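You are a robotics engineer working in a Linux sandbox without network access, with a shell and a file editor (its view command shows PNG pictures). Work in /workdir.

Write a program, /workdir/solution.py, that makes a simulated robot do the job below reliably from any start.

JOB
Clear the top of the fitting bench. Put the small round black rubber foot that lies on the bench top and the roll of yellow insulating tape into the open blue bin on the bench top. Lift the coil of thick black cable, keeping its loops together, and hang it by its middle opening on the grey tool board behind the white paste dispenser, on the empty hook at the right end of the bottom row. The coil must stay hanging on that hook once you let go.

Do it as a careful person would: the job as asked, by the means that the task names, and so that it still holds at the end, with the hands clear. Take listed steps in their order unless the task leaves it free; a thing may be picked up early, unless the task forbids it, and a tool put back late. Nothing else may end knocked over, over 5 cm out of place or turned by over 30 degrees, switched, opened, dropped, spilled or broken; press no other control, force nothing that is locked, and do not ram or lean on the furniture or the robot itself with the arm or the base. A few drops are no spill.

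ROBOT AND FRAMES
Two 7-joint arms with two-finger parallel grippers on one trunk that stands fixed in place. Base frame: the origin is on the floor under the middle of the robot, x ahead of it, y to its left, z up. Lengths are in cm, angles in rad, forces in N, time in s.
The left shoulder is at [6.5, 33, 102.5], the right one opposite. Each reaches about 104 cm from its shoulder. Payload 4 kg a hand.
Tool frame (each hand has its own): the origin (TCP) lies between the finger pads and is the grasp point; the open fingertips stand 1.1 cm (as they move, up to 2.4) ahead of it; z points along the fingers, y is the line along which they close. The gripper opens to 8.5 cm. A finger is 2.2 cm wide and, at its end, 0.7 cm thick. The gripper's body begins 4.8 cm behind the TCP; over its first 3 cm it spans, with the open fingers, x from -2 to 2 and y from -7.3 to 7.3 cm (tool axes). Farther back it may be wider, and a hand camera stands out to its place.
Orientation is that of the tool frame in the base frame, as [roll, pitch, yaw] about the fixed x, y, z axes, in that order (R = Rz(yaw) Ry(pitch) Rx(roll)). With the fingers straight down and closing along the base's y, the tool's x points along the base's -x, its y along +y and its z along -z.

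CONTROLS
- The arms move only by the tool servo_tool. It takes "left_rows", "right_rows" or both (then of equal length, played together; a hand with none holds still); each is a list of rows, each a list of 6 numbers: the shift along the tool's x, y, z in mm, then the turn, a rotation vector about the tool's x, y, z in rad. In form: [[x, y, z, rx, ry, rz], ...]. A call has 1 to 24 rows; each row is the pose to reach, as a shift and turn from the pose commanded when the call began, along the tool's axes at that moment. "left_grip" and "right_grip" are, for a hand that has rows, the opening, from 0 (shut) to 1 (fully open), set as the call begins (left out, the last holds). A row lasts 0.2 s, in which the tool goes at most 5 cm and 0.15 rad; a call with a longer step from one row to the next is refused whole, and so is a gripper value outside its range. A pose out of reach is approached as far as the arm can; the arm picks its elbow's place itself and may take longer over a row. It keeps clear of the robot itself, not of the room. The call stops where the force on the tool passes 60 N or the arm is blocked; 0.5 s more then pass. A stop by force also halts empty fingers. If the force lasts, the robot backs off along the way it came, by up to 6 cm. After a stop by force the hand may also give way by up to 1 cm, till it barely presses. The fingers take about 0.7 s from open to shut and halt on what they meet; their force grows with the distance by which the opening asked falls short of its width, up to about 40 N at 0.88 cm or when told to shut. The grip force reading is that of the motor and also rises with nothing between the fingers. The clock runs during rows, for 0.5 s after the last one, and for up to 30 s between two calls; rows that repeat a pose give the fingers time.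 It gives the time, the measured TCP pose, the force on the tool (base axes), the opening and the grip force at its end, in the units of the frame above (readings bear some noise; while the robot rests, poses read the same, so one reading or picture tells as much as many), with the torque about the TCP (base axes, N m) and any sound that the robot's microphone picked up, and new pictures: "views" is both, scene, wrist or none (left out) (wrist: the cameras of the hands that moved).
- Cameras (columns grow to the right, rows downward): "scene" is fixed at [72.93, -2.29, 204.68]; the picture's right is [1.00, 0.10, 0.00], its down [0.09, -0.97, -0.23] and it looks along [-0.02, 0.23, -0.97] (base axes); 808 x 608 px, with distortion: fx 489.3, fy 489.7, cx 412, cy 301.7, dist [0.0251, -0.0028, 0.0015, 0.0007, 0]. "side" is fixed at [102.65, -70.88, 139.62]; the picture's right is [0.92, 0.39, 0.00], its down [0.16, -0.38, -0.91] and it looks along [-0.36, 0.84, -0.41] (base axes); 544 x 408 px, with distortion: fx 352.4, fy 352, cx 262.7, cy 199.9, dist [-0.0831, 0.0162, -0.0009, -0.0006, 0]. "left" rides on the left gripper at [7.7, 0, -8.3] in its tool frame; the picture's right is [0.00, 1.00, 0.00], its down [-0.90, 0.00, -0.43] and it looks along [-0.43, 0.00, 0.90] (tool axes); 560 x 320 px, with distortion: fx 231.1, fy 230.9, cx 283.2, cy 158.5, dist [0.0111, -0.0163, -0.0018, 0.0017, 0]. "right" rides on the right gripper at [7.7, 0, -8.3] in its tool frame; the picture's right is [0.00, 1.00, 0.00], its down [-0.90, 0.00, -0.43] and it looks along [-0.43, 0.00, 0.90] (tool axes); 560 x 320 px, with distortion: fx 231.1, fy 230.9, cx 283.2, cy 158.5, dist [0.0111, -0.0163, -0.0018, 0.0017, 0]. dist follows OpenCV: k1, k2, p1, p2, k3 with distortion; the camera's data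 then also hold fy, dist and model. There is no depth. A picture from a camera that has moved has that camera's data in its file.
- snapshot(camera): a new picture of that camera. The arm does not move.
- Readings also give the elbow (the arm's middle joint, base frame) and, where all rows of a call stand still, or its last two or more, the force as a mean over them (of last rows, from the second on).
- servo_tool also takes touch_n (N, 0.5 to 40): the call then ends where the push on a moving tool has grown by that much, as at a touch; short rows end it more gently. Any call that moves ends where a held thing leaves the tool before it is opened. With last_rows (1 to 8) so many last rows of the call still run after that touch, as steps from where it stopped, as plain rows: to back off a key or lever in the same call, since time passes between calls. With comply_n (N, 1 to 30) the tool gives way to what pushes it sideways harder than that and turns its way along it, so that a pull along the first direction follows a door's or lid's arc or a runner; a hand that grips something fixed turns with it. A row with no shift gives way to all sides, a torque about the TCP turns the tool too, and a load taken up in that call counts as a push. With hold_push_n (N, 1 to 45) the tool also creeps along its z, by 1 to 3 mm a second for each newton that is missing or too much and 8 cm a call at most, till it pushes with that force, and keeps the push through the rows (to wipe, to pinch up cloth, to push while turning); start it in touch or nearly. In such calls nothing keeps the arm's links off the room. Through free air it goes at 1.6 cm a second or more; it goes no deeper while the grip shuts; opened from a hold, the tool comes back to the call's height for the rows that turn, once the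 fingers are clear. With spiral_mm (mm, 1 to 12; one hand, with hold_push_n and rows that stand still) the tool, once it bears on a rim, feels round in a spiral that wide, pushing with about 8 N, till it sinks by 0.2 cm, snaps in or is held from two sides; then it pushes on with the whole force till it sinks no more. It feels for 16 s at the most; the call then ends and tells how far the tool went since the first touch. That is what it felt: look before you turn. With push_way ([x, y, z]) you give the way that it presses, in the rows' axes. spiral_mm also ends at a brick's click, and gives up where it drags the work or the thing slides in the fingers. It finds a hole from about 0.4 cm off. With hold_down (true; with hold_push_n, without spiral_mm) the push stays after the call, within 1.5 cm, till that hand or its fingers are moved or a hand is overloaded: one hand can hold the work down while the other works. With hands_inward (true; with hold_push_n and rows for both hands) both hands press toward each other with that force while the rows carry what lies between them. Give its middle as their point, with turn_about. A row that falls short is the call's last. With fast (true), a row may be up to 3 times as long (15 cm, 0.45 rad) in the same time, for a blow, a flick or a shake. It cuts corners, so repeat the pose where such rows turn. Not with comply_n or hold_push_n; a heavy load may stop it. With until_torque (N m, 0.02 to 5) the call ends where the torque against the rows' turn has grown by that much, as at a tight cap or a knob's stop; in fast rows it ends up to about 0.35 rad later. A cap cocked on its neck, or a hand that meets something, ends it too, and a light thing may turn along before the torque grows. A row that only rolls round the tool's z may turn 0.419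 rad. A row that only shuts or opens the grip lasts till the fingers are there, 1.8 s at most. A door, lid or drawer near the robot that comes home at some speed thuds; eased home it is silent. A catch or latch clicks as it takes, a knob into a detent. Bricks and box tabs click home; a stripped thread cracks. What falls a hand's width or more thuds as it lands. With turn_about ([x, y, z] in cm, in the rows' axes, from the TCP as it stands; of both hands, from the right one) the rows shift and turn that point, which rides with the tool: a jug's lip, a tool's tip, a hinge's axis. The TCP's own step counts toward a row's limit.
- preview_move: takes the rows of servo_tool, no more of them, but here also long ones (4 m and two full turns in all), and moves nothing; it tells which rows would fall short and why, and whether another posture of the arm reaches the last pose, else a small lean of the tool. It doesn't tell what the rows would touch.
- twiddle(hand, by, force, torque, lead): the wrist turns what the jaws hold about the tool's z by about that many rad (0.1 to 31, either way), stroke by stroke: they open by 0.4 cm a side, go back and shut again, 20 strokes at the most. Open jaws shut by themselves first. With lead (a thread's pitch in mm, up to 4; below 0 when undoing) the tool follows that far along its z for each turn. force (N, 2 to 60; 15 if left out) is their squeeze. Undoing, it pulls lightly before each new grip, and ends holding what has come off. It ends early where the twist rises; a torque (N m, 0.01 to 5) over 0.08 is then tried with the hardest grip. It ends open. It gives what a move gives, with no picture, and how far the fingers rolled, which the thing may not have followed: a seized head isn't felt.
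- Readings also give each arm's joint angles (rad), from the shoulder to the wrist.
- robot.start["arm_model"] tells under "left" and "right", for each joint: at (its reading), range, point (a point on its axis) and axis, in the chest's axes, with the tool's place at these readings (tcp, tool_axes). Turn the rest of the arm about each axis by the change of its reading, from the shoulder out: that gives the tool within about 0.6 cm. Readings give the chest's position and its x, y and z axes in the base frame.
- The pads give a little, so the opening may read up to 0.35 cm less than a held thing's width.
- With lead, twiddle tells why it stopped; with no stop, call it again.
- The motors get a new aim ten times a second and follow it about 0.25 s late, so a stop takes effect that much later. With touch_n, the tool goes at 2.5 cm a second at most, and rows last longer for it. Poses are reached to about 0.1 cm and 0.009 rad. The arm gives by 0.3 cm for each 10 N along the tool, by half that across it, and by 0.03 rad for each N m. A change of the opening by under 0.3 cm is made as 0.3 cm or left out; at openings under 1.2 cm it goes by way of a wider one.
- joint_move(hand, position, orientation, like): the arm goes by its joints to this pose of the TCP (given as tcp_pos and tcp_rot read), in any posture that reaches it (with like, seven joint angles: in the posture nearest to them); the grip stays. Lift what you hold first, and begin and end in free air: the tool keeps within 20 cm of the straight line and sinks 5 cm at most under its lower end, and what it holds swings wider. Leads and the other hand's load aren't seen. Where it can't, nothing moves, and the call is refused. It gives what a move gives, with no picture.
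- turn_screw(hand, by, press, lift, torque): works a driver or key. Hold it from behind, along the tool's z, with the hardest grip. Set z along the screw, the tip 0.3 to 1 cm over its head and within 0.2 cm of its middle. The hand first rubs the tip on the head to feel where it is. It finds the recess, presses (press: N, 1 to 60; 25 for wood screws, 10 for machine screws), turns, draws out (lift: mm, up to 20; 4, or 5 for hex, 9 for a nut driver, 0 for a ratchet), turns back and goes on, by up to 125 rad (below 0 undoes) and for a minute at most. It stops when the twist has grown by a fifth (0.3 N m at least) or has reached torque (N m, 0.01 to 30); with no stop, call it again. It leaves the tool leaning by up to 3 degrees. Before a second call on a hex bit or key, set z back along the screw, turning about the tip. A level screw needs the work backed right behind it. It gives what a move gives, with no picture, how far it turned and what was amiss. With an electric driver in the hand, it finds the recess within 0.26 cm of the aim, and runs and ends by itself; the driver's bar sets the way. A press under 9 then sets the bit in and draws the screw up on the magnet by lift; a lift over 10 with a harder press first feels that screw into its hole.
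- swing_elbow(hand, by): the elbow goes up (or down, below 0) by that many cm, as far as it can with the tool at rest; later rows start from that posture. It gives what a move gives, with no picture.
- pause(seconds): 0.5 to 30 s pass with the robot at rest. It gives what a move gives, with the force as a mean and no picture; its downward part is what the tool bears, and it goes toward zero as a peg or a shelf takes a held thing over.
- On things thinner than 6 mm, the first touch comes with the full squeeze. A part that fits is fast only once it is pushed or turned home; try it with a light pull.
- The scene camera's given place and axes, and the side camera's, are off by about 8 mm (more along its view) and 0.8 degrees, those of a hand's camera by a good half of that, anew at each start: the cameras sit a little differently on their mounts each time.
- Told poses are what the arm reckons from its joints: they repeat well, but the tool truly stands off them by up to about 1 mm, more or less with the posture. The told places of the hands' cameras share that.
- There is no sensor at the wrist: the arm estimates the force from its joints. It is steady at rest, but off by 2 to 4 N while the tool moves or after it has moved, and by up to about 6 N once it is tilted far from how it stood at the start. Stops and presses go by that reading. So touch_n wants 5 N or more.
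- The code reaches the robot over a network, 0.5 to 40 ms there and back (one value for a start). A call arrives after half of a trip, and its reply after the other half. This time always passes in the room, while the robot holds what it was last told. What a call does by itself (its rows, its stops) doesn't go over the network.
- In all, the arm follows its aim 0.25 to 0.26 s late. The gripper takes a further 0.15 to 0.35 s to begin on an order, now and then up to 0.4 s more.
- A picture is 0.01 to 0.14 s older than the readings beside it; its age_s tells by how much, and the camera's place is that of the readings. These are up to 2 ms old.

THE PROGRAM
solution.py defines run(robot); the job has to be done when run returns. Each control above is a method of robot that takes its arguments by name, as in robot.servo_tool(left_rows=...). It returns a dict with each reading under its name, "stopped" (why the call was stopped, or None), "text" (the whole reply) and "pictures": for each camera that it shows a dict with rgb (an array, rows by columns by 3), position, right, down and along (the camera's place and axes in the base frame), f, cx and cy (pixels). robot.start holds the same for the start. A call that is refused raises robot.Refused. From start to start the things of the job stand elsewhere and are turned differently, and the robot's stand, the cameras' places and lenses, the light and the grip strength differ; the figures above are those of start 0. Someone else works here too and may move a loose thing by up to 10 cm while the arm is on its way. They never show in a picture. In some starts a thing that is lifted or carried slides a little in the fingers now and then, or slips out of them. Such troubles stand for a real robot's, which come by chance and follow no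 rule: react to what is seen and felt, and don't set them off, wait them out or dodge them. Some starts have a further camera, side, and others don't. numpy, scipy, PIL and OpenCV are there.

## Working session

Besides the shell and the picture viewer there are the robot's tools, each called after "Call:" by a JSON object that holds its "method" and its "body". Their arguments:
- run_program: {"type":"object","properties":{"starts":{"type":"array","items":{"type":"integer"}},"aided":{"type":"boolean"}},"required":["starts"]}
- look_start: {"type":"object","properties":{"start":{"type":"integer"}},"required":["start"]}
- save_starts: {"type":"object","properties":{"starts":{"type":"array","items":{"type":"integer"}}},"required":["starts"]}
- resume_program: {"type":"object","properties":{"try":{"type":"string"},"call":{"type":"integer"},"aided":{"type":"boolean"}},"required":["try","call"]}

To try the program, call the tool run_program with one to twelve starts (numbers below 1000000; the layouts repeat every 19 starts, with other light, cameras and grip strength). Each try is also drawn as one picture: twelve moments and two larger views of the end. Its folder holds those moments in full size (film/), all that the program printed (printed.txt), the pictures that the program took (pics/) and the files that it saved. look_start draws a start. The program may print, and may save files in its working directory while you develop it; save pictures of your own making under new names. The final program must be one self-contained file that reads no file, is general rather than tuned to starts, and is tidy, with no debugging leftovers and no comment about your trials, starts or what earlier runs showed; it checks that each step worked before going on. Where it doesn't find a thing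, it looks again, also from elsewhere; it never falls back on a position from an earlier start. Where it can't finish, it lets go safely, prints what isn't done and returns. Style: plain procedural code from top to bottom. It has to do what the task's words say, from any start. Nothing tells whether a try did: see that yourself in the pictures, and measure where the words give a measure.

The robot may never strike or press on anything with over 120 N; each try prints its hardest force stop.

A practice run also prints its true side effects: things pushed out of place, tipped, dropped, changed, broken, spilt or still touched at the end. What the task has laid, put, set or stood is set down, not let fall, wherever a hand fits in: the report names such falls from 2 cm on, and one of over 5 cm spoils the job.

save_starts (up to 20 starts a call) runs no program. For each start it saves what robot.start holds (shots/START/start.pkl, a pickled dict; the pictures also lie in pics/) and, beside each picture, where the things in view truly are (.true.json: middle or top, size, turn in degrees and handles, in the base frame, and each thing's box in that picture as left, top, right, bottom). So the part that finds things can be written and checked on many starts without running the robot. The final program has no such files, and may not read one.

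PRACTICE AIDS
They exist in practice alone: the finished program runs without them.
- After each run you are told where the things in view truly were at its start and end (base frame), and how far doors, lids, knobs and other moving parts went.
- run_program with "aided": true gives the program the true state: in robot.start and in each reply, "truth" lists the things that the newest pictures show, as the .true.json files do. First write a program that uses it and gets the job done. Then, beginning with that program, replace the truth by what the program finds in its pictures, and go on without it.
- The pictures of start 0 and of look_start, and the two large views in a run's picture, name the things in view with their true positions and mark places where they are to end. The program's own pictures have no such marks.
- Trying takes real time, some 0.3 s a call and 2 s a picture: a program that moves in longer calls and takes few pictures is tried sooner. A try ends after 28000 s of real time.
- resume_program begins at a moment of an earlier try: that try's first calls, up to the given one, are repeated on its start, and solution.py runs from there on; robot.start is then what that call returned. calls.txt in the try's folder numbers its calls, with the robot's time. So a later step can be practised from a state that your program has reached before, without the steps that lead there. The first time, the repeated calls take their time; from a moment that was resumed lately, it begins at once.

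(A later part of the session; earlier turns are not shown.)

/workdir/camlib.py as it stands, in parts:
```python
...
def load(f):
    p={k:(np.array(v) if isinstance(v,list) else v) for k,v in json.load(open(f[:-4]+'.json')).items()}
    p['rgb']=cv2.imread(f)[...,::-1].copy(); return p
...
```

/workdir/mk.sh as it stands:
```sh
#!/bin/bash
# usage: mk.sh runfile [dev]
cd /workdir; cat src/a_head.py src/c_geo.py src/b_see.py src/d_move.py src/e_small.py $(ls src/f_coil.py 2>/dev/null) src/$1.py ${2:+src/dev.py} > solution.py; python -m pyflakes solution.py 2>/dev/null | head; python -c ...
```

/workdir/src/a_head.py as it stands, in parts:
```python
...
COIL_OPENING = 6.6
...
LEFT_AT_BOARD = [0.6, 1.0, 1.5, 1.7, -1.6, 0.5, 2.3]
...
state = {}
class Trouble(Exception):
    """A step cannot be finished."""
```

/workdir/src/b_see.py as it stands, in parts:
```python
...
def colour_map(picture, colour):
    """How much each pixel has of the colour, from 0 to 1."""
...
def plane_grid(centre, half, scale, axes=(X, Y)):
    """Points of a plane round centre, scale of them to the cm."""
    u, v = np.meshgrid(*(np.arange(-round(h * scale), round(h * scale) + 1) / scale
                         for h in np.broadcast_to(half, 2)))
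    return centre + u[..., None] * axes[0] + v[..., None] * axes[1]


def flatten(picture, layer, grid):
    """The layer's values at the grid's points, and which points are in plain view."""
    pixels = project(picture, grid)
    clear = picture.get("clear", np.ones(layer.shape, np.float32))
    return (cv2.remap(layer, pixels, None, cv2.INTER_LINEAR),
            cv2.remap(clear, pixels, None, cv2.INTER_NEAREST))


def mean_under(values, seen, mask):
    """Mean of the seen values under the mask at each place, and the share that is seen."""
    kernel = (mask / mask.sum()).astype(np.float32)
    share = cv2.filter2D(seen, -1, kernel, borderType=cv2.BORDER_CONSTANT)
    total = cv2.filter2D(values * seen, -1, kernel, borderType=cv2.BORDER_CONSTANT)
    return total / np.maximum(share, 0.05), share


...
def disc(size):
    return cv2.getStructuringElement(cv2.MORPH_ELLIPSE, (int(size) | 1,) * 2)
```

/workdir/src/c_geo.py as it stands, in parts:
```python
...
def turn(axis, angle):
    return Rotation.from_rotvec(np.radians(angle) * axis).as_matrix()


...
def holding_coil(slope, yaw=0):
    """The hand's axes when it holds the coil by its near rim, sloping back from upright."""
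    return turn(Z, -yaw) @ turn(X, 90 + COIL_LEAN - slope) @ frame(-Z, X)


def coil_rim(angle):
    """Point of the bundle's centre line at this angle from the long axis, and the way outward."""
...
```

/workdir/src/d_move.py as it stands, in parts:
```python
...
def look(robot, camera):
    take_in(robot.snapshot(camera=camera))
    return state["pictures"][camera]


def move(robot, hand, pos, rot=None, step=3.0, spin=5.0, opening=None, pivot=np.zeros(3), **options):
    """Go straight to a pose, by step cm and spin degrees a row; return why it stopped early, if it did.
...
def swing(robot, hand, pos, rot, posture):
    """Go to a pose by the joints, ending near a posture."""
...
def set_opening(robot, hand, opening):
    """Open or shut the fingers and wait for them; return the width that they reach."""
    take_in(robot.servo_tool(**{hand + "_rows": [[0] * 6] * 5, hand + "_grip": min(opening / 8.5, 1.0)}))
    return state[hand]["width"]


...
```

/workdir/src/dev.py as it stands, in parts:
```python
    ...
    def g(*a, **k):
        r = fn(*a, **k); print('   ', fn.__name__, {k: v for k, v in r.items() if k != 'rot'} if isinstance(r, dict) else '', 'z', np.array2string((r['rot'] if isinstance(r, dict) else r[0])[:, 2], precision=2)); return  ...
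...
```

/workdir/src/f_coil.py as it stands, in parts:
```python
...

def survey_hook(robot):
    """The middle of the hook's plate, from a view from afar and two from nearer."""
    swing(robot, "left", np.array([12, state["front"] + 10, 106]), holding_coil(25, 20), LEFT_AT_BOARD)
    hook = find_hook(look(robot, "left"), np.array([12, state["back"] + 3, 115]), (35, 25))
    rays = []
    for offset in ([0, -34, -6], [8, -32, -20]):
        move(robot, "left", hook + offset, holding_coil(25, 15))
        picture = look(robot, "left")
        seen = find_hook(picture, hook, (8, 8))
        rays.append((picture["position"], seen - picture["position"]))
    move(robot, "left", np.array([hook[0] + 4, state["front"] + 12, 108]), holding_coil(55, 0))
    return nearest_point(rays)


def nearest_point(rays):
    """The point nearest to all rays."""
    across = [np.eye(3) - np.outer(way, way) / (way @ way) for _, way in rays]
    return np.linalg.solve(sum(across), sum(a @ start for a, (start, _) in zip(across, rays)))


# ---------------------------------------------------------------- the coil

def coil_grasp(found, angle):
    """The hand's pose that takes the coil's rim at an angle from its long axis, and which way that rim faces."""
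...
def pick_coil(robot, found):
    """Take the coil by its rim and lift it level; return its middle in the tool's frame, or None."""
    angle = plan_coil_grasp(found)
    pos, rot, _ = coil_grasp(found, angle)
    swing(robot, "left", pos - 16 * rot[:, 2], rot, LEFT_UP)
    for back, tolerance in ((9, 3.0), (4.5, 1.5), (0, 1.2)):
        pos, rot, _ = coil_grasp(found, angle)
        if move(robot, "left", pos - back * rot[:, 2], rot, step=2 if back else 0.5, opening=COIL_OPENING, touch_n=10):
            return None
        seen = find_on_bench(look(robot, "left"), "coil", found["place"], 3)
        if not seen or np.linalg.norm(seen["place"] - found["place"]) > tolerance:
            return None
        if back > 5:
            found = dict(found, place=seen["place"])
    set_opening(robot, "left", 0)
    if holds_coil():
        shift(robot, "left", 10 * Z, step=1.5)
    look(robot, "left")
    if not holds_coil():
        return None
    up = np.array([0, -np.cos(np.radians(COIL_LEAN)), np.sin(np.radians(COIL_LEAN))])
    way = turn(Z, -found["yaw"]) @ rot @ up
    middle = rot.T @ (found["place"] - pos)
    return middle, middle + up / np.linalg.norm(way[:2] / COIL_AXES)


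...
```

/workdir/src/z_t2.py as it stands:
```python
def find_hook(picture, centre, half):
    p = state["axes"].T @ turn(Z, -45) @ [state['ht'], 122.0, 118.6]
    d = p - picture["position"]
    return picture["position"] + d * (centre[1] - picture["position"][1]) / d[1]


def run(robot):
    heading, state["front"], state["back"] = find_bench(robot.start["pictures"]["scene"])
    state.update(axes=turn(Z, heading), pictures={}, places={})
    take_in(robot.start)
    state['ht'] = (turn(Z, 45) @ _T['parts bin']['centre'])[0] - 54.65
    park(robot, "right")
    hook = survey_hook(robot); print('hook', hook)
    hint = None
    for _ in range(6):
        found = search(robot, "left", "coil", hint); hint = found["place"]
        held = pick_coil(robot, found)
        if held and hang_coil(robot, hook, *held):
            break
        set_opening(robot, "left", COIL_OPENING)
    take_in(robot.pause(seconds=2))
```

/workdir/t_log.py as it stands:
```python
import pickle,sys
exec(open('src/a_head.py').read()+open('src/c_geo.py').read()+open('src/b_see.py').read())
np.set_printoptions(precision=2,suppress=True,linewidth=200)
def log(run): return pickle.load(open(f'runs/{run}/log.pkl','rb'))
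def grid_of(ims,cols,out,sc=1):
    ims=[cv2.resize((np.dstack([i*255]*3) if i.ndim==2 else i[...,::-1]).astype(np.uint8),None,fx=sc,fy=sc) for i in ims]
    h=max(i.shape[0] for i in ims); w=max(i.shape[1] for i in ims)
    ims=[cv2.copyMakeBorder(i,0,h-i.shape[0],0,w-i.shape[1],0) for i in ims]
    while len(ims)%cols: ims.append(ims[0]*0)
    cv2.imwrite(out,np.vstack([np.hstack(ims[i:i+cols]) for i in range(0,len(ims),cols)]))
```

```bash
cd /workdir && cat >> src/b_see.py <<'E'
def find_hook(picture, centre, half):
    """The lowest hook at the board's right end: where its bright plate shows in the upright plane through centre."""
    scale = 5
    grid = plane_grid(centre, np.add(half, 6), scale, (X, Z))
    grey, seen = flatten(picture, cv2.cvtColor(picture["rgb"], cv2.COLOR_RGB2GRAY), grid)
    shine = grey / np.maximum(cv2.medianBlur(grey, 8 * scale + 1), 20).astype(np.float32)
    u, _, v = np.abs(np.moveaxis(plane_grid(np.zeros(3), 6, scale, (X, Z)), -1, 0))
    off = np.maximum(u - 1.8, v - 1.4)
    bright = np.clip((shine - 1.1) / 0.25, 0, 1)
    plate, plate_seen = mean_under(bright, seen, off < 0)
    band, _ = mean_under(bright, seen, (off > 0.2) & (off < 2.5))
    score = np.where(plate_seen > 0.8, plate - 2 * band, 0)

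    # the board is told from the wall by its holes, which lie on every side of a hook
    holes = np.clip(cv2.morphologyEx(grey, cv2.MORPH_BLACKHAT, disc(2 * scale)) / np.maximum(grey, 20) / 0.15 - 0.5, 0, 1)
    sides = [mean_under(holes.astype(np.float32), seen, np.roll(off < 0, int(4.2 * scale) * sign, axis))[0]
             for axis in (0, 1) for sign in (1, -1)]
    score[np.sort(sides, axis=0)[1] < 0.02] = 0
    inner = np.s_[6 * scale:-6 * scale]
    peaks = ((score > 0.3) & (score == cv2.dilate(score, disc(6 * scale))))[inner, inner]
    places = grid[inner, inner][peaks]
    state['dbg'] = (grey, bright, holes, score, [(p, s, h) for p, s, h in zip(places, score[inner, inner][peaks], np.sort(sides, axis=0)[1][inner, inner][peaks])])
    if not len(places):
        return None
    places = places[places[:, 0] > places[:, 0].max() - 8]
    return places[np.argmin(places[:, 2])]


E
python - <<'E'
exec(open('/workdir/t_log.py').read())
from camlib import load
L=log('020_start1'); ims=[]
pics=[L[i]['pic'] for i in (4,5,6)]
for f in ('runs/014_start0/pics/023_left.png','runs/014_start0/pics/024_left.png','runs/006_start0/pics/005_left.png'):
    p=load(f); A=turn(Z,-45); pics.append({**p,**{k:A.T@p[k] for k in ('position','right','down','along')}})
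for p in pics:
    r=find_hook(p,np.array([12,121.5,118]),(35,25)); g,b,h,s,pk=state['dbg']; print(r,[(a.round(1).tolist(),round(float(b),2),round(float(c),2)) for a,b,c in pk])
    ims+=[g[::-1]/255.,b[::-1],h[::-1],np.clip(s[::-1],0,1)]
grid_of(ims,4,'v/a.png',.9)
E
```

```text
[ 10.4 121.5 117.8] [([10.4, 121.5, 117.8], 0.87, 0.06), ([10.0, 121.5, 137.6], 0.73, 0.03)]
[ 11.  121.5 117.8] [([11.0, 121.5, 117.8], 0.85, 0.09), ([-19.0, 121.5, 130.4], 0.49, 0.02), ([11.0, 121.5, 137.6], 0.78, 0.12)]
[ 11.2 121.5 117.6] [([11.2, 121.5, 117.6], 0.87, 0.12)]
[ 32.2 121.5  99.2] [([-15.8, 121.5, 93.2], 0.62, 0.02), ([-6.0, 121.5, 94.2], 0.45, 0.02), ([-2.6, 121.5, 95.0], 0.43, 0.04), ([32.2, 121.5, 99.2], 0.45, 0.11), ([4.4, 121.5, 100.0], 0.56, 0.03), ([-17.6, 121.5, 100.6], 0.51, 0.16), ([10.0, 121.5, 102.0], 0.44, 0.02), ([-8.2, 121.5, 105.8], 0.44, 0.37), ([-0.4, 121.5, 108.8], 0.67, 0.3), ([-0.6, 121.5, 114.8], 0.56, 0.15), ([20.0, 121.5, 118.2], 0.71, 0.07), ([-11.0, 121.5, 121.2], 0.47, 0.02), ([27.0, 121.5, 124.8], 0.35, 0.1), ([14.2, 121.5, 134.0], 0.35, 0.09)]
[ 20.  121.5 118.2] [([-7.8, 121.5, 93.2], 0.55, 0.11), ([-16.4, 121.5, 97.2], 0.33, 0.02), ([-6.2, 121.5, 99.4], 0.69, 0.08), ([1.2, 121.5, 100.0], 0.54, 0.2), ([-12.8, 121.5, 103.2], 0.44, 0.06), ([9.4, 121.5, 104.2], 0.47, 0.11), ([-7.2, 121.5, 104.6], 0.33, 0.25), ([-0.2, 121.5, 106.8], 0.36, 0.38), ([5.8, 121.5, 110.4], 0.64, 0.33), ([5.6, 121.5, 115.0], 0.42, 0.07), ([20.0, 121.5, 118.2], 0.57, 0.14), ([-3.0, 121.5, 119.0], 0.77, 0.1), ([4.2, 121.5, 125.2], 0.48, 0.12), ([11.8, 121.5, 128.8], 0.47, 0.08)]
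[ 19.4 121.5 139. ] [([-17.4, 121.5, 99.6], 0.43, 0.14), ([-15.6, 121.5, 127.2], 0.6, 0.2), ([19.4, 121.5, 139.0], 0.86, 0.05), ([-19.8, 121.5, 139.2], 0.61, 0.06), ([-12.8, 121.5, 139.2], 0.62, 0.03), ([-2.0, 121.5, 139.2], 0.67, 0.02), ([4.8, 121.5, 139.2], 0.77, 0.03)]
```

View /workdir/v/a.png

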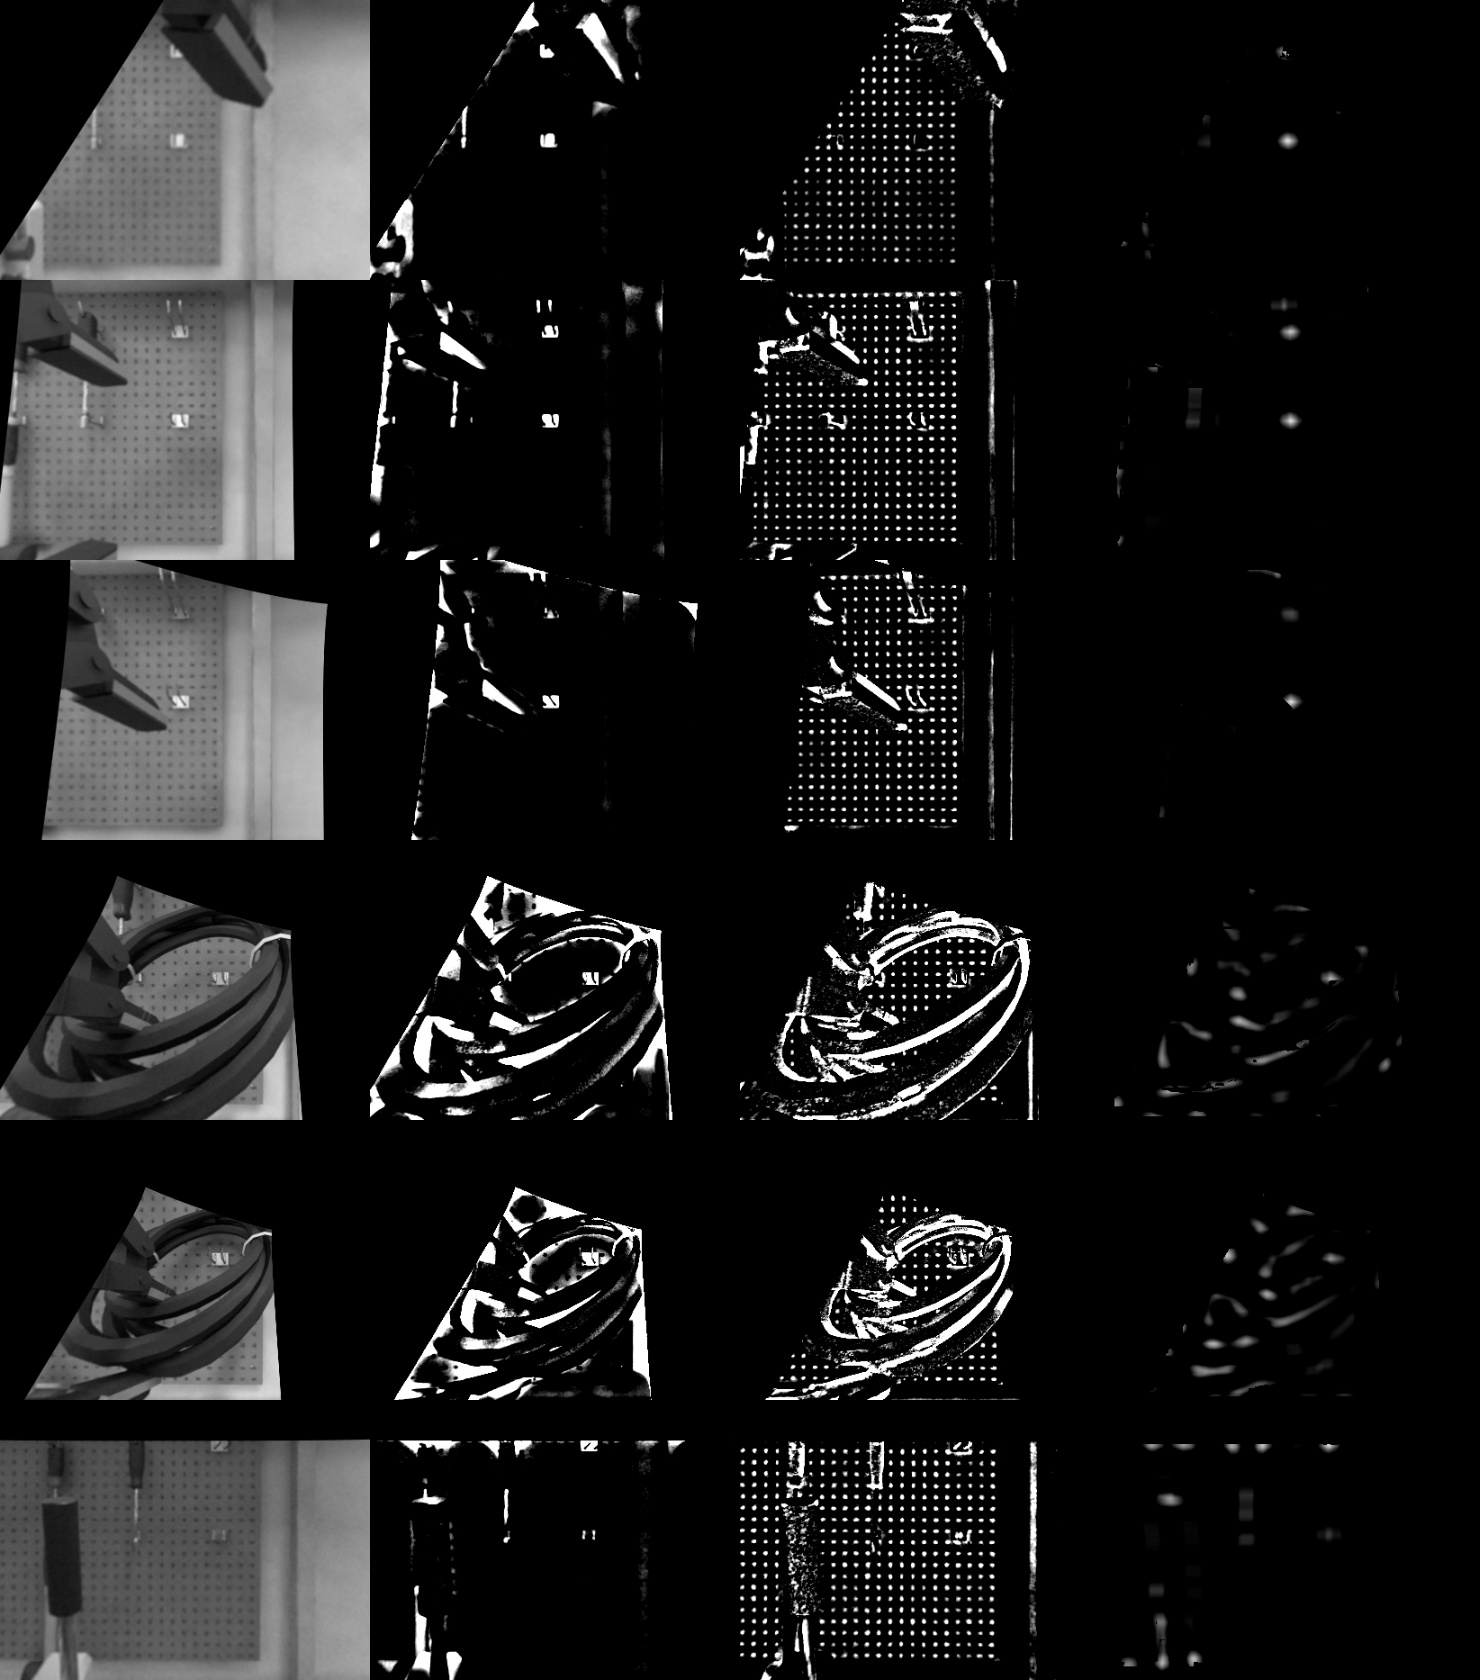

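```bash
cd /workdir && python - <<'E'
s=open('src/b_see.py').read()
a=s.index("    state['dbg']"); b=s.index("    if not len(places)")
s=s[:a]+s[b:]
s=s.replace('''    grey, seen = flatten(picture, cv2.cvtColor(picture["rgb"], cv2.COLOR_RGB2GRAY), grid)
''','''    grey, seen = flatten(picture, cv2.cvtColor(picture["rgb"], cv2.COLOR_RGB2GRAY), grid)
    seen = seen * (flatten(picture, colour_map(picture, "black"), grid)[0] < 0.9)
    grey[seen == 0] = np.median(grey[seen > 0]) if seen.any() else 0
''') if 0 else s
s=s.replace('''    band, _ = mean_under(bright, seen, (off > 0.2) & (off < 2.5))
    score = np.where(plate_seen > 0.8, plate - 2 * band, 0)''','''    band, band_seen = mean_under(bright, seen, (off > 0.2) & (off < 2.5))
    score = np.where((plate_seen > 0.9) & (band_seen > 0.9), plate - 2 * band, 0)''').replace('(score > 0.3)','(score > 0.4)')
open('src/b_see.py','w').write(s)
s=open('src/f_coil.py').read()
a=s.index('def survey_hook'); b=s.index('def nearest_point')
s=s[:a]+'''def survey_hook(robot):
    """The middle of the hook's plate, from a view from afar and two from nearer."""
    rot = holding_coil(25, 5)
    for x, z in ((20, 106), (27, 100), (17, 112)):
        afar = np.array([x, state["front"] + 15, z])
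        swing(robot, "left", afar, rot, LEFT_AT_BOARD)
        guess = find_hook(look(robot, "left"), np.array([15, state["back"] + 3, 118]), (35, 25))
        if guess is None:
            continue
        rays = []
        for offset in ([1, -34, -21], [0, -34, -5]):
            move(robot, "left", guess + offset, rot, touch_n=None) if 0 else move(robot, "left", guess + offset, rot)
            picture = look(robot, "left")
            seen = find_hook(picture, guess - 8 * Z, (6, 18))
            if seen is not None:
                rays.append((picture["position"], seen - picture["position"]))
        move(robot, "left", afar, rot)
        if len(rays) == 2 and np.linalg.norm(nearest_point(rays) - guess) < 8:
            return nearest_point(rays)
    raise Trouble("the hook is not to be seen")


'''.replace('move(robot, "left", guess + offset, rot, touch_n=None) if 0 else ','')+s[b:]
open('src/f_coil.py','w').write(s)
s=open('src/z_t2.py').read()
s=s[s.index('def run'):].replace("print('hook', hook)","print('hook', hook, 'err', hook - state['axes'].T @ turn(Z, -45) @ [state['ht'], 122.0, 118.3])")
open('src/z_t2.py','w').write(s)
E
./mk.sh z_t2 dev
```

```text
(no output)
```

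Call:
{"method": "run_program", "body": {"starts": [1], "aided": true}}

```text
start 1: the program ran to its end; ended at 159 s after 81 calls; force stops 0; side effects: none; picture: runs/021_start1/film.png
truly, at the start (base frame, cm): rubber foot middle [72.8, 4.9, 78.8], turned -70.0 degrees; parts bin middle [88.6, -2.0, 82.8], turned 45.0 degrees; insulating tape middle [52.0, 23.7, 78.9], turned 45.0 degrees; tied cable coil middle [39.7, 45.8, 81.2], turned -55.0 degrees; bottom right middle tool board hook top [91.1, 77.8, 117.7], turned -45.0 degrees; paste dispenser lever middle [50.1, 64.3, 116.5], turned to -0.0 degrees (shut 0.0, open 70.0); paste dispenser ram middle [45.6, 66.8, 100.0], slid to -0.0 (shut 0.0, open 6.0)
truly, at the end (base frame, cm): rubber foot middle [72.8, 4.9, 78.8], turned -70.0 degrees; parts bin middle [88.6, -2.0, 82.8], turned 45.0 degrees; insulating tape middle [52.0, 23.7, 78.9], turned 45.0 degrees; tied cable coil middle [39.7, 45.8, 81.2], turned -55.0 degrees; bottom right middle tool board hook top [91.1, 77.8, 117.7], turned -45.0 degrees; driver cord middle [74.6, 34.9, 78.6]; electric screwdriver middle [72.1, 15.6, 79.7], turned -45.0 degrees; paste dispenser ram middle [45.6, 66.8, 100.0], slid to -0.0 (shut 0.0, open 6.0); screwdriver bit middle [78.3, 9.4, 79.7], turned to 0.0 degrees (shut 0.0, open 360.0); driver controller torque dial middle [90.1, 42.7, 82.0], turned to 0.0 degrees (shut 0.0, open 240.0); paste dispenser lever middle [50.1, 64.3, 116.5], turned to -0.0 degrees (shut 0.0, open 70.0)
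truly, parts that move: paste dispenser lever turns from 0 (shut) to 70 (open) degrees: -0 at the start, -0 to -0 on the way, -0 at the end; paste dispenser ram slides from 0 (shut) to 60 (open) mm: -0 at the start, -0 to -0 on the way, -0 at the end; screwdriver bit turns from 0 (shut) to 360 (open) degrees: 0 at the start, 0 to 0 on the way, 0 at the end; driver controller torque dial turns from 0 (shut) to 240 (open) degrees: 0 at the start, 0 to 0 on the way, 0 at the end; driver controller power switch turns from 0 (shut) to 60 (open) degrees: -0 at the start, -0 to -0 on the way, -0 at the end
 F [ 0.2 -0.5  2.1] w 6.64 q [ 0.6  0.8  0.7  1.8 -0.3  0.9 -0.4] 
   find coil pic 23 None 
57 117 shift/move l [ 6.9 58.6 98. ] z [-0.33  0.08 -0.94] F [-0.1  0.7  0.9] w 6.64 q [ 0.7  0.5  0.9  1.6 -0.1  1.3 -0.4] 
58 119 view_from_above/set_opening l [ 6.9 58.6 98. ] z [-0.33  0.07 -0.94] F [-0.1  0.4  0.7] w 8.51 q [ 0.7  0.5  0.9  1.6 -0.1  1.3 -0.4] 
59 122 view_from_above/swing l [ -2.7  55.  106. ] z [ 0.    0.21 -0.98] F [ 0.4  0.4 -0.3] w 8.51 q [-0.  -0.1  0.1  1.9  0.2  1.1 -0.7] 
   find coil pic 24 [-3.7 61.  80. ] s0.77 yaw -12 err [-0.1  0.5 -1.2]
    plan_coil_grasp angle 0 heading -12
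61 125 pick_coil/swing l [12.2 57.6 96. ] z [-0.33  0.07 -0.94] F [-1.  -2.1  1. ] w 8.51 q [ 0.7  0.6  0.9  1.5 -0.2  1.4 -0.4] 
62 129 pick_coil/move l [ 9.8 58.1 89.5] z [-0.33  0.07 -0.94] F [-0.  -0.1  1.8] w 6.64 q [ 0.7  0.7  0.8  1.7 -0.2  1.1 -0.4] 
   find coil pic 25 [-3.7 60.7 80. ] s0.71 yaw -26 err [-0.1  0.2 -1.2]
64 131 pick_coil/move l [ 8.3 58.2 85.2] z [-0.34  0.07 -0.94] F [ 0.8 -0.4  2.7] w 6.64 q [ 0.6  0.7  0.8  1.7 -0.2  1.  -0.4] 
   find coil pic 26 [-4.1 60.7 80. ] s0.68 yaw -26 err [-0.6  0.2 -1.2]
66 134 pick_coil/move l [ 6.9 58.5 81. ] z [-0.34  0.07 -0.94] F [-0.  -0.8  1.1] w 6.64 q [ 0.6  0.8  0.8  1.8 -0.3  0.9 -0.3] 
   find coil pic 27 None 
69 138 shift/move l [ 6.9 58.5 98. ] z [-0.33  0.07 -0.94] F [-0.1  0.6  0.3] w 6.64 q [ 0.7  0.5  0.9  1.6 -0.1  1.3 -0.4] 
70 140 view_from_above/set_opening l [ 6.9 58.5 98. ] z [-0.33  0.07 -0.94] F [-0.1  0.6  0.5] w 8.51 q [ 0.7  0.5  0.9  1.6 -0.1  1.3 -0.4] 
71 143 view_from_above/swing l [ -2.7  55.  106.1] z [ 0.    0.2  -0.98] F [ 0.4 -0.1  0.3] w 8.51 q [-0.1 -0.1  0.1  1.9  0.1  1.2 -0.7] 
   find coil pic 28 [-3.7 61.  80. ] s0.77 yaw -12 err [-0.1  0.5 -1.2]
    plan_coil_grasp angle 0 heading -12
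73 146 pick_coil/swing l [12.2 57.6 96. ] z [-0.34  0.07 -0.94] F [-1.8 -0.2  2. ] w 8.51 q [ 0.7  0.6  0.9  1.5 -0.2  1.4 -0.4] 
74 149 pick_coil/move l [ 9.9 58.1 89.4] z [-0.33  0.07 -0.94] F [1.2 0.1 2.1] w 6.64 q [ 0.6  0.7  0.8  1.7 -0.2  1.1 -0.4] 
   find coil pic 29 [-3.7 60.7 80. ] s0.71 yaw -26 err [-0.1  0.2 -1.2]
76 152 pick_coil/move l [ 8.4 58.3 85.2] z [-0.34  0.07 -0.94] F [-0.6 -0.3  2. ] w 6.64 q [ 0.6  0.7  0.8  1.8 -0.2  1.  -0.4] 
   find coil pic 30 [-4.1 60.7 80. ] s0.68 yaw -26 err [-0.6  0.2 -1.2]
78 155 pick_coil/move l [ 6.8 58.5 81. ] z [-0.33  0.07 -0.94] F [ 0.1 -0.2  1.9] w 6.64 q [ 0.6  0.8  0.8  1.8 -0.3  0.9 -0.3] 
   find coil pic 31 None
```

```bash
cd /workdir && head -12 runs/021_start1/printed.txt | cut -c1-190; cat >> src/b_see.py <<'E'
def ring_gauge(picture):
    """A function that scores how well the coil, with its middle and axes given, fits the picture's black."""
    rows, columns = np.mgrid[2:picture["rgb"].shape[0]:6, 2:picture["rgb"].shape[1]:6]
    rows, columns = (index[picture["clear"][rows, columns] > 0] for index in (rows, columns))
    black = np.maximum(colour_map(picture, "black"), colour_map(picture, "red"))[rows, columns]
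    rays = (picture["along"] + np.outer(columns - picture["cx"], picture["right"]) / picture["f"]
            + np.outer(rows - picture["cy"], picture["down"]) / picture["f"])
    rays /= np.linalg.norm(rays, axis=1, keepdims=True)
    rim = np.array([coil_rim(angle)[0] for angle in range(0, 360, 6)])

    def score(middle, axes):
        points = middle + rim @ axes.T - picture["position"]
        off = np.sqrt(np.maximum((points ** 2).sum(axis=1) - np.maximum(rays @ points.T, 0) ** 2, 0)).min(axis=1)
        body = np.clip((2.3 - off) / 0.6, 0, 1)
        band = (1 - body) * np.clip((4.2 - off) / 0.6, 0, 1)
        return black @ body / (body.sum() + 1) - black @ band / (band.sum() + 1)
    return score


E
python - <<'E'
exec(open('/workdir/t_log.py').read())
import time
L=log('021_start1')
for i in (25,26,27):
    e=L[i]; t=e['truth']['tied cable coil']; c=e['axes'].T@t['centre']; c[2]=80; f=ring_gauge(e['pic']); R=e['axes'].T@turn(Z,t['yaw'])
    t0=time.time(); print(i,'%.2f'%f(c,R),'%.3fs'%(time.time()-t0))
    for d in (1,2,3,6): print('   ',d,np.array([f(c+d*turn(Z,a)@X,R) for a in range(0,360,45)]))
E
```

```text
1 6 park/swing r [ 55.1  24.1 118. ] z [ 0.    0.5  -0.87] F [ 0.7 -1.3 -1.1] w 8.51 q [-0.1  0.2 -0.2  1.3 -0.3  1.2  0.8] 
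2 22 survey_hook/swing l [ 20.   64.1 106. ] z [ 0.09  0.99 -0.09] F [-0.2  0.4  2.1] w 8.51 q [ 1.5  1.3  1.6  2.2 -2.3 -0.1  2.5] 
4 24 survey_hook/move l [12.2 87.6 97. ] z [ 0.09  0.99 -0.09] F [-0.2  0.6  2.4] w 8.51 q [ 0.8  1.8  1.8  2.  -2.7  0.6  2.5] 
6 26 survey_hook/move l [ 11.3  87.2 112.9] z [ 0.09  0.99 -0.08] F [-0.3  0.1  0.8] w 8.51 q [ 0.8  1.4  1.9  2.  -2.4  0.7  2.6] 
8 29 survey_hook/move l [ 19.9  64.1 105.9] z [ 0.09  0.99 -0.08] F [-0.2  2.2  2. ] w 8.51 q [ 1.5  1.3  1.6  2.2 -2.1 -0.   2.3] 
hook [ 10.9 122.5 118.1] err [-0.1  0.7 -0.2]
   find coil pic 7 [-4.1 60.7 80. ] s0.65 yaw -16 err [-0.6  0.2 -1.2]
11 41 view_from_above/swing l [ -3.1  54.7 106. ] z [ 0.    0.21 -0.98] F [0.6 0.1 0.9] w 8.51 q [-0.1 -0.1  0.1  1.9  0.1  1.1 -0.7] 
   find coil pic 8 [-3.7 61.  80. ] s0.77 yaw -12 err [-0.1  0.5 -1.2]
    plan_coil_grasp angle 0 heading -12
13 44 pick_coil/swing l [12.2 57.6 96. ] z [-0.34  0.07 -0.94] F [ 0.2 -1.3  1.6] w 8.51 q [ 0.7  0.6  0.9  1.5 -0.2  1.4 -0.4] 
14 48 pick_coil/move l [ 9.9 58.1 89.5] z [-0.33  0.07 -0.94] F [0.6 0.2 0.2] w 6.64 q [ 0.6  0.7  0.8  1.7 -0.2  1.2 -0.4] 
25 0.68 0.004s
    1 [0.54 0.56 0.58 0.63 0.61 0.54 0.56 0.57]
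    2 [0.32 0.35 0.38 0.48 0.44 0.28 0.37 0.42]
    3 [0.13 0.18 0.19 0.33 0.26 0.11 0.21 0.26]
    6 [-0.15  0.01 -0.05  0.12 -0.05 -0.09 -0.04 -0.01]
26 0.67 0.003s
    1 [0.51 0.54 0.57 0.63 0.62 0.56 0.57 0.56]
    2 [0.29 0.36 0.39 0.49 0.44 0.31 0.38 0.39]
    3 [0.12 0.21 0.23 0.38 0.26 0.15 0.21 0.23]
    6 [-0.12  0.02 -0.05  0.18 -0.07 -0.08 -0.09  0.06]
27 0.67 0.003s
    1 [0.48 0.48 0.52 0.58 0.61 0.6  0.65 0.6 ]
    2 [0.3  0.29 0.36 0.47 0.4  0.31 0.44 0.47]
    3 [0.16 0.16 0.21 0.4  0.22 0.13 0.23 0.35]
    6 [-0.07  0.07  0.01  0.27 -0.07 -0.11 -0.05  0.1 ]
```

```bash
cd /workdir && python - <<'E'
s=open('src/f_coil.py').read()
a=s.index('    for back, tolerance in ((9'); b=s.index('    set_opening(robot, "left", 0)')
s=s[:a]+'''    axes = turn(Z, found["yaw"])
    for back in (9, 4.5, 0):
        if move(robot, "left", pos - back * rot[:, 2], rot, step=2 if back else 0.5, opening=COIL_OPENING, touch_n=10):
            return None
        if ring_gauge(look(robot, "left"))(found["place"], axes) < 0.45:
            return None
'''+s[b:]
open('src/f_coil.py','w').write(s)
E
cat >> src/dev.py <<'E'
_rg = ring_gauge
def ring_gauge(picture):
    f = _rg(picture); n = [0]
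    def g(m, a):
        r = f(m, a); n[0] += 1
        if n[0] == 1: print('   ring pic', picture.get('id'), '%.2f' % r)
        return r
    return g
E
./mk.sh z_t2 dev
```

```text
(no output)
```

Call:
{"method": "run_program", "body": {"starts": [1], "aided": true}}

```text
start 1: the program ran to its end; ended at 110 s after 42 calls; force stops 0; side effects: none; picture: runs/022_start1/film.png
truly, at the start (base frame, cm): rubber foot middle [72.8, 4.9, 78.8], turned -70.0 degrees; parts bin middle [88.6, -2.0, 82.8], turned 45.0 degrees; insulating tape middle [52.0, 23.7, 78.9], turned 45.0 degrees; tied cable coil middle [39.7, 45.8, 81.2], turned -55.0 degrees; bottom right middle tool board hook top [91.1, 77.8, 117.7], turned -45.0 degrees; paste dispenser lever middle [50.1, 64.3, 116.5], turned to -0.0 degrees (shut 0.0, open 70.0); paste dispenser ram middle [45.6, 66.8, 100.0], slid to -0.0 (shut 0.0, open 6.0)
truly, at the end (base frame, cm): rubber foot middle [72.8, 4.9, 78.8], turned -70.0 degrees; parts bin middle [88.6, -2.0, 82.8], turned 45.0 degrees; insulating tape middle [52.0, 23.7, 78.9], turned 45.0 degrees; tied cable coil middle [88.6, 75.8, 110.9], turned -135.0 degrees; bottom right middle tool board hook top [91.1, 77.8, 117.7], turned -45.0 degrees; paste dispenser lever middle [50.1, 64.3, 116.5], turned to -0.0 degrees (shut 0.0, open 70.0); paste dispenser ram middle [45.6, 66.8, 100.0], slid to 0.0 (shut 0.0, open 6.0); nut driver middle [76.8, 88.5, 127.6], turned -120.0 degrees; driver controller torque dial middle [90.1, 42.7, 82.0], turned to 0.0 degrees (shut 0.0, open 240.0); driver controller middle [98.6, 46.3, 84.1], turned -45.0 degrees; driver cord middle [74.6, 34.9, 78.6]; driver controller power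 switch middle [96.1, 36.7, 84.1], turned to -0.0 degrees (shut 0.0, open 60.0); mains cord middle [99.5, 61.7, 79.3]
truly, parts that move: paste dispenser lever turns from 0 (shut) to 70 (open) degrees: -0 at the start, -0 to -0 on the way, -0 at the end; paste dispenser ram slides from 0 (shut) to 60 (open) mm: -0 at the start, -0 to -0 on the way, 0 at the end; screwdriver bit turns from 0 (shut) to 360 (open) degrees: 0 at the start, 0 to 0 on the way, 0 at the end; driver controller torque dial turns from 0 (shut) to 240 (open) degrees: 0 at the start, 0 to 0 on the way, 0 at the end; driver controller power switch turns from 0 (shut) to 60 (open) degrees: -0 at the start, -0 to -0 on the way, -0 at the end
 84 shift/move l [  8.7 106.3 109.2] z [ 0.13  0.9  -0.42] F [ 0.1 -0.9 -7.8] w 4.25 q [ 0.2  1.2  1.6  1.3 -1.8  0.7  2.3] 
      true coil [  9.7 112.4 117.7] tilt 54 yaw -142.0
30 86 shift/move l [  8.7 106.1 109.2] z [ 0.13  0.9  -0.42] F [ 0.2  0.4 -8.5] w 4.25 q [ 0.2  1.2  1.6  1.3 -1.8  0.7  2.3] 
31 91 shift/move l [  8.7 106.2 104. ] z [ 0.13  0.9  -0.41] F [ 0.5  2.5 -6.2] w 4.25 q [ 0.3  1.3  1.6  1.4 -2.   0.7  2.4] stopped in row 21 (left hand): the force on the tool changed by as much as was asked; the commanded pose now lies on the row's line, as far along as the tool got
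      true coil [  9.8 112.  112.6] tilt 56 yaw -143.0
   rim [-0.1 -1.1  0.4]
33 95 hang_coil/move l [ 10.5 115.5 100.5] z [0.05 0.99 0.11] F [-1.4  3.3 18.1] w 4.19 q [ 0.1  1.8  2.   1.1 -2.9  0.2  2.4] 
33 95 hang_coil/move r [ 55.  24. 118.] z [-0.    0.5  -0.87] F [ 1.1 -0.4  0.6] w 8.51 q [-0.1  0.2 -0.2  1.3 -0.3  1.2  0.8] 
      true coil [ 10.6 116.2 110.9] tilt 86 yaw -126.0
35 96 shift/move l [ 10.6 115.9 100.5] z [0.05 0.99 0.12] F [-1.9  3.1 -1.1] w 4.09 q [ 0.1  1.8  2.   1.1 -3.1  0.1  2.6] stopped in row 4 (left hand): the force on the tool changed by as much as was asked; the commanded pose now lies on the row's line, as far along as the tool got
35 96 shift/move r [ 55.   24.1 118. ] z [-0.    0.5  -0.87] F [ 0.7 -0.2  0.1] w 8.51 q [-0.1  0.2 -0.2  1.3 -0.3  1.2  0.8] stopped in row 4 (left hand): the force on the tool changed by as much as was asked; the commanded pose now lies on the row's line, as far along as the tool got
      true coil [ 10.6 116.5 110.9] tilt 87 yaw -116.0
36 98 shift/move l [ 10.6 116.1 100.4] z [0.05 0.99 0.13] F [-1.5  4.1 -2.7] w 4.09 q [ 0.1  1.8  2.   1.1 -3.   0.1  2.6] stopped in row 6 (left hand): the force on the tool changed by as much as was asked; the commanded pose now lies on the row's line, as far along as the tool got
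   rim [-0.5 -0.8  2.7]
37 101 hang_coil/set_opening l [ 10.6 116.  100.2] z [0.05 0.99 0.12] F [-0.2  1.3  3.3] w 5.56 q [ 0.1  1.8  2.   1.1 -3.   0.1  2.6] 
      true coil [ 10.6 116.1 110.9] tilt 85 yaw -135.0
38 103 hang_coil/set_opening l [ 10.6 116.  100.2] z [0.04 0.99 0.12] F [0.  1.6 2.5] w 7.63 q [ 0.1  1.8  2.   1.1 -3.   0.1  2.6] 
39 106 shift/move l [ 10.4 105.8 100.2] z [0.05 0.99 0.12] F [-0.   3.   2.2] w 7.63 q [ 0.3  2.   2.   1.5 -2.9  0.3  2.4] 
40 108 hang_coil/move l [ 13.   92.6 112.1] z [ 0.17  0.98 -0.09] F [-0.6  0.8  1.8] w 7.63 q [ 0.6  1.6  2.   1.9 -2.4  0.9  2.5]
```

```bash
cd /workdir && sed -n 11,36p runs/022_start1/printed.txt | cut -c1-170; cat > t_hand.py <<'E'
exec(open('/workdir/t_log.py').read())
from scipy.optimize import minimize
import time
def coil_in_hand(picture, hand, middle, axes):
    gauge = ring_gauge(picture); held = np.array([0,0,1.05])
    def pose(v):
        twist = Rotation.from_rotvec(np.radians(v[:3])*6).as_matrix()
        return held + twist @ (middle - held) + [v[3], 0, v[4]], twist @ axes
    def cost(v):
        m, a = pose(v); return 0.004 * v @ v - gauge(hand['pos'] + hand['rot'] @ m, hand['rot'] @ a)
    r = minimize(cost, np.zeros(5), method='Nelder-Mead', options=dict(initial_simplex=np.vstack([np.zeros(5), np.eye(5)]), xatol=.05, fatol=.002, maxfev=250))
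    return (*pose(r.x), r.x, -cost(np.zeros(5)), -r.fun)
if __name__=='__main__':
  for run in sys.argv[1:]:
    L=log(run); nominal=None
    for i,e in enumerate(L):
        if e['cam']!='left': continue
        t=e['truth']['tied cable coil']; c=e['axes'].T@t['centre']; h=e['hand']
        if 'pick_coil' in e['who'] and h['pos'][2]<82:
            c0=c.copy(); c0[2]=80; nominal=(h['rot'].T@(c0-h['pos']), h['rot'].T@e['axes'].T@turn(Z,t['yaw'])); t0=h['rot'].T@(c-h['pos'])
        if nominal and 3<h['width']<5.8:
            s=time.time(); m,a,v,s0,s1=coil_in_hand(e['pic'],h,*nominal)
            est=m+a@nominal[1].T@(t0-nominal[0]); tru=h['rot'].T@(c-h['pos'])
            print(i,e['who'],'v',v,'%.2f %.2f'%(s0,s1),'true shift',tru-t0,'est shift',est-t0,'%.1fs'%(time.time()-s))
E
python t_hand.py 022_start1; python - <<'E'
exec(open('/workdir/t_log.py').read())
L=log('022_start1'); grid_of([e['pic']['rgb'] for e in L[-6:]],3,'v/a.png')
E
```

```text
13 44 pick_coil/swing l [12.2 57.6 96.1] z [-0.34  0.07 -0.94] F [-0.7 -0.6  1. ] w 8.51 q [ 0.7  0.6  0.9  1.5 -0.2  1.4 -0.4] 
14 47 pick_coil/move l [ 9.8 58.2 89.4] z [-0.34  0.07 -0.94] F [0.5 0.5 2.4] w 6.64 q [ 0.6  0.7  0.8  1.7 -0.2  1.2 -0.4] 
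   ring pic 9 0.67
16 50 pick_coil/move l [ 8.4 58.4 85.2] z [-0.34  0.07 -0.94] F [ 0.1 -0.3  2.3] w 6.64 q [ 0.6  0.7  0.8  1.7 -0.2  1.  -0.4] 
   ring pic 10 0.64
18 52 pick_coil/move l [ 6.9 58.8 81. ] z [-0.33  0.07 -0.94] F [-0.8  0.5  2.3] w 6.64 q [ 0.6  0.8  0.8  1.8 -0.3  0.9 -0.3] 
   ring pic 11 0.62
20 54 pick_coil/set_opening l [ 6.9 58.8 81. ] z [-0.32  0.07 -0.95] F [-1.6  0.3  1.9] w 4.61 q [ 0.6  0.8  0.8  1.8 -0.3  0.9 -0.3] 
21 56 shift/move l [ 7.1 58.7 91.1] z [-0.32  0.07 -0.95] F [  0.2  -0.6 -10.4] w 4.55 q [ 0.6  0.6  0.8  1.7 -0.2  1.1 -0.4] 
      true coil [-3.3 60.6 91.2] tilt 0 yaw -56.0
23 61 hang_coil/move l [ 15.8  56.6 100.9] z [-0.14  0.49 -0.86] F [ 1.  -0.  -9.3] w 4.55 q [0.9 0.4 0.7 1.7 0.3 1.  0.1] 
      true coil [ 12.9  66.6 103.1] tilt 11 yaw -119.0
24 64 hang_coil/move l [ 12.   74.8 105.5] z [ 0.    0.77 -0.64] F [ 0.  -1.8 -9. ] w 4.55 q [0.8 0.4 0.8 1.9 0.8 0.5 0.1] 
      true coil [ 11.7  83.9 111. ] tilt 31 yaw -134.0
25 74 hang_coil/swing l [  8.9  91.2 109.4] z [ 0.13  0.9  -0.42] F [ 0.4 -0.1 -8. ] w 4.25 q [ 0.6  1.1  1.8  1.8 -1.9  0.8  2.5] 
      true coil [  9.9  97.3 117.9] tilt 54 yaw -142.0
27 80 hang_coil/move l [  8.8 100.3 109.3] z [ 0.13  0.9  -0.42] F [-1.4 -0.3 -8. ] w 4.25 q [ 0.4  1.1  1.7  1.5 -1.9  0.7  2.4] 
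      true coil [  9.8 106.4 117.8] tilt 54 yaw -142.0
29 84 shift/move l [  8.7 106.3 109.2] z [ 0.13  0.9  -0.42] F [ 0.1 -0.9 -7.8] w 4.25 q [ 0.2  1.2  1.6  1.3 -1.8  0.7  2.3] 
      true coil [  9.7 112.4 117.7] tilt 54 yaw -142.0
30 86 shift/move l [  8.7 106.1 109.2] z [ 0.13  0.9  -0.42] F [ 0.2  0.4 -8.5] w 4.25 q [ 0.2  1.2  1.6  1.3 -1.8  0.7  2.3] 
31 91 shift/move l [  8.7 106.2 104. ] z [ 0.13  0.9  -0.41] F [ 0.5  2.5 -6.2] w 4.25 q [ 0.3  1.3  1.6  1.4 -2.   0.7  2.4] stopped in row 21 (left hand): the force on 
      true coil [  9.8 112.  112.6] tilt 56 yaw -143.0
   rim [-0.1 -1.1  0.4]
33 95 hang_coil/move l [ 10.5 115.5 100.5] z [0.05 0.99 0.11] F [-1.4  3.3 18.1] w 4.19 q [ 0.1  1.8  2.   1.1 -2.9  0.2  2.4] 
33 95 hang_coil/move r [ 55.  24. 118.] z [-0.    0.5  -0.87] F [ 1.1 -0.4  0.6] w 8.51 q [-0.1  0.2 -0.2  1.3 -0.3  1.2  0.8] 
12 pick_coil/look v [-0.02  1.02 -0.05 -0.02 -0.74] 0.68 0.79 true shift [ 0.19 -0.05 -0.02] est shift [ 0.17  0.01 -0.69] 0.2s
13 hang_coil/look v [ 1.38 -0.85  0.13  0.41 -0.57] 0.45 0.73 true shift [ 0.6  -0.33 -1.31] est shift [ 0.42 -0.23 -2.07] 0.2s
14 hang_coil/look v [ 1.5  -0.12  0.12  0.3  -0.11] 0.44 0.73 true shift [ 0.6  -0.31 -1.3 ] est shift [ 0.41 -0.24 -1.71] 0.2s
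15 hang_coil/look v [ 1.46 -0.24 -0.07  0.5  -0.2 ] 0.49 0.67 true shift [ 0.7  -0.33 -1.43] est shift [ 0.39 -0.23 -1.76] 0.2s
16 hang_coil/look v [ 1.45 -0.27  0.29  0.64 -0.29] 0.29 0.62 true shift [ 0.7  -0.29 -1.42] est shift [ 0.91 -0.24 -1.83] 0.2s
```

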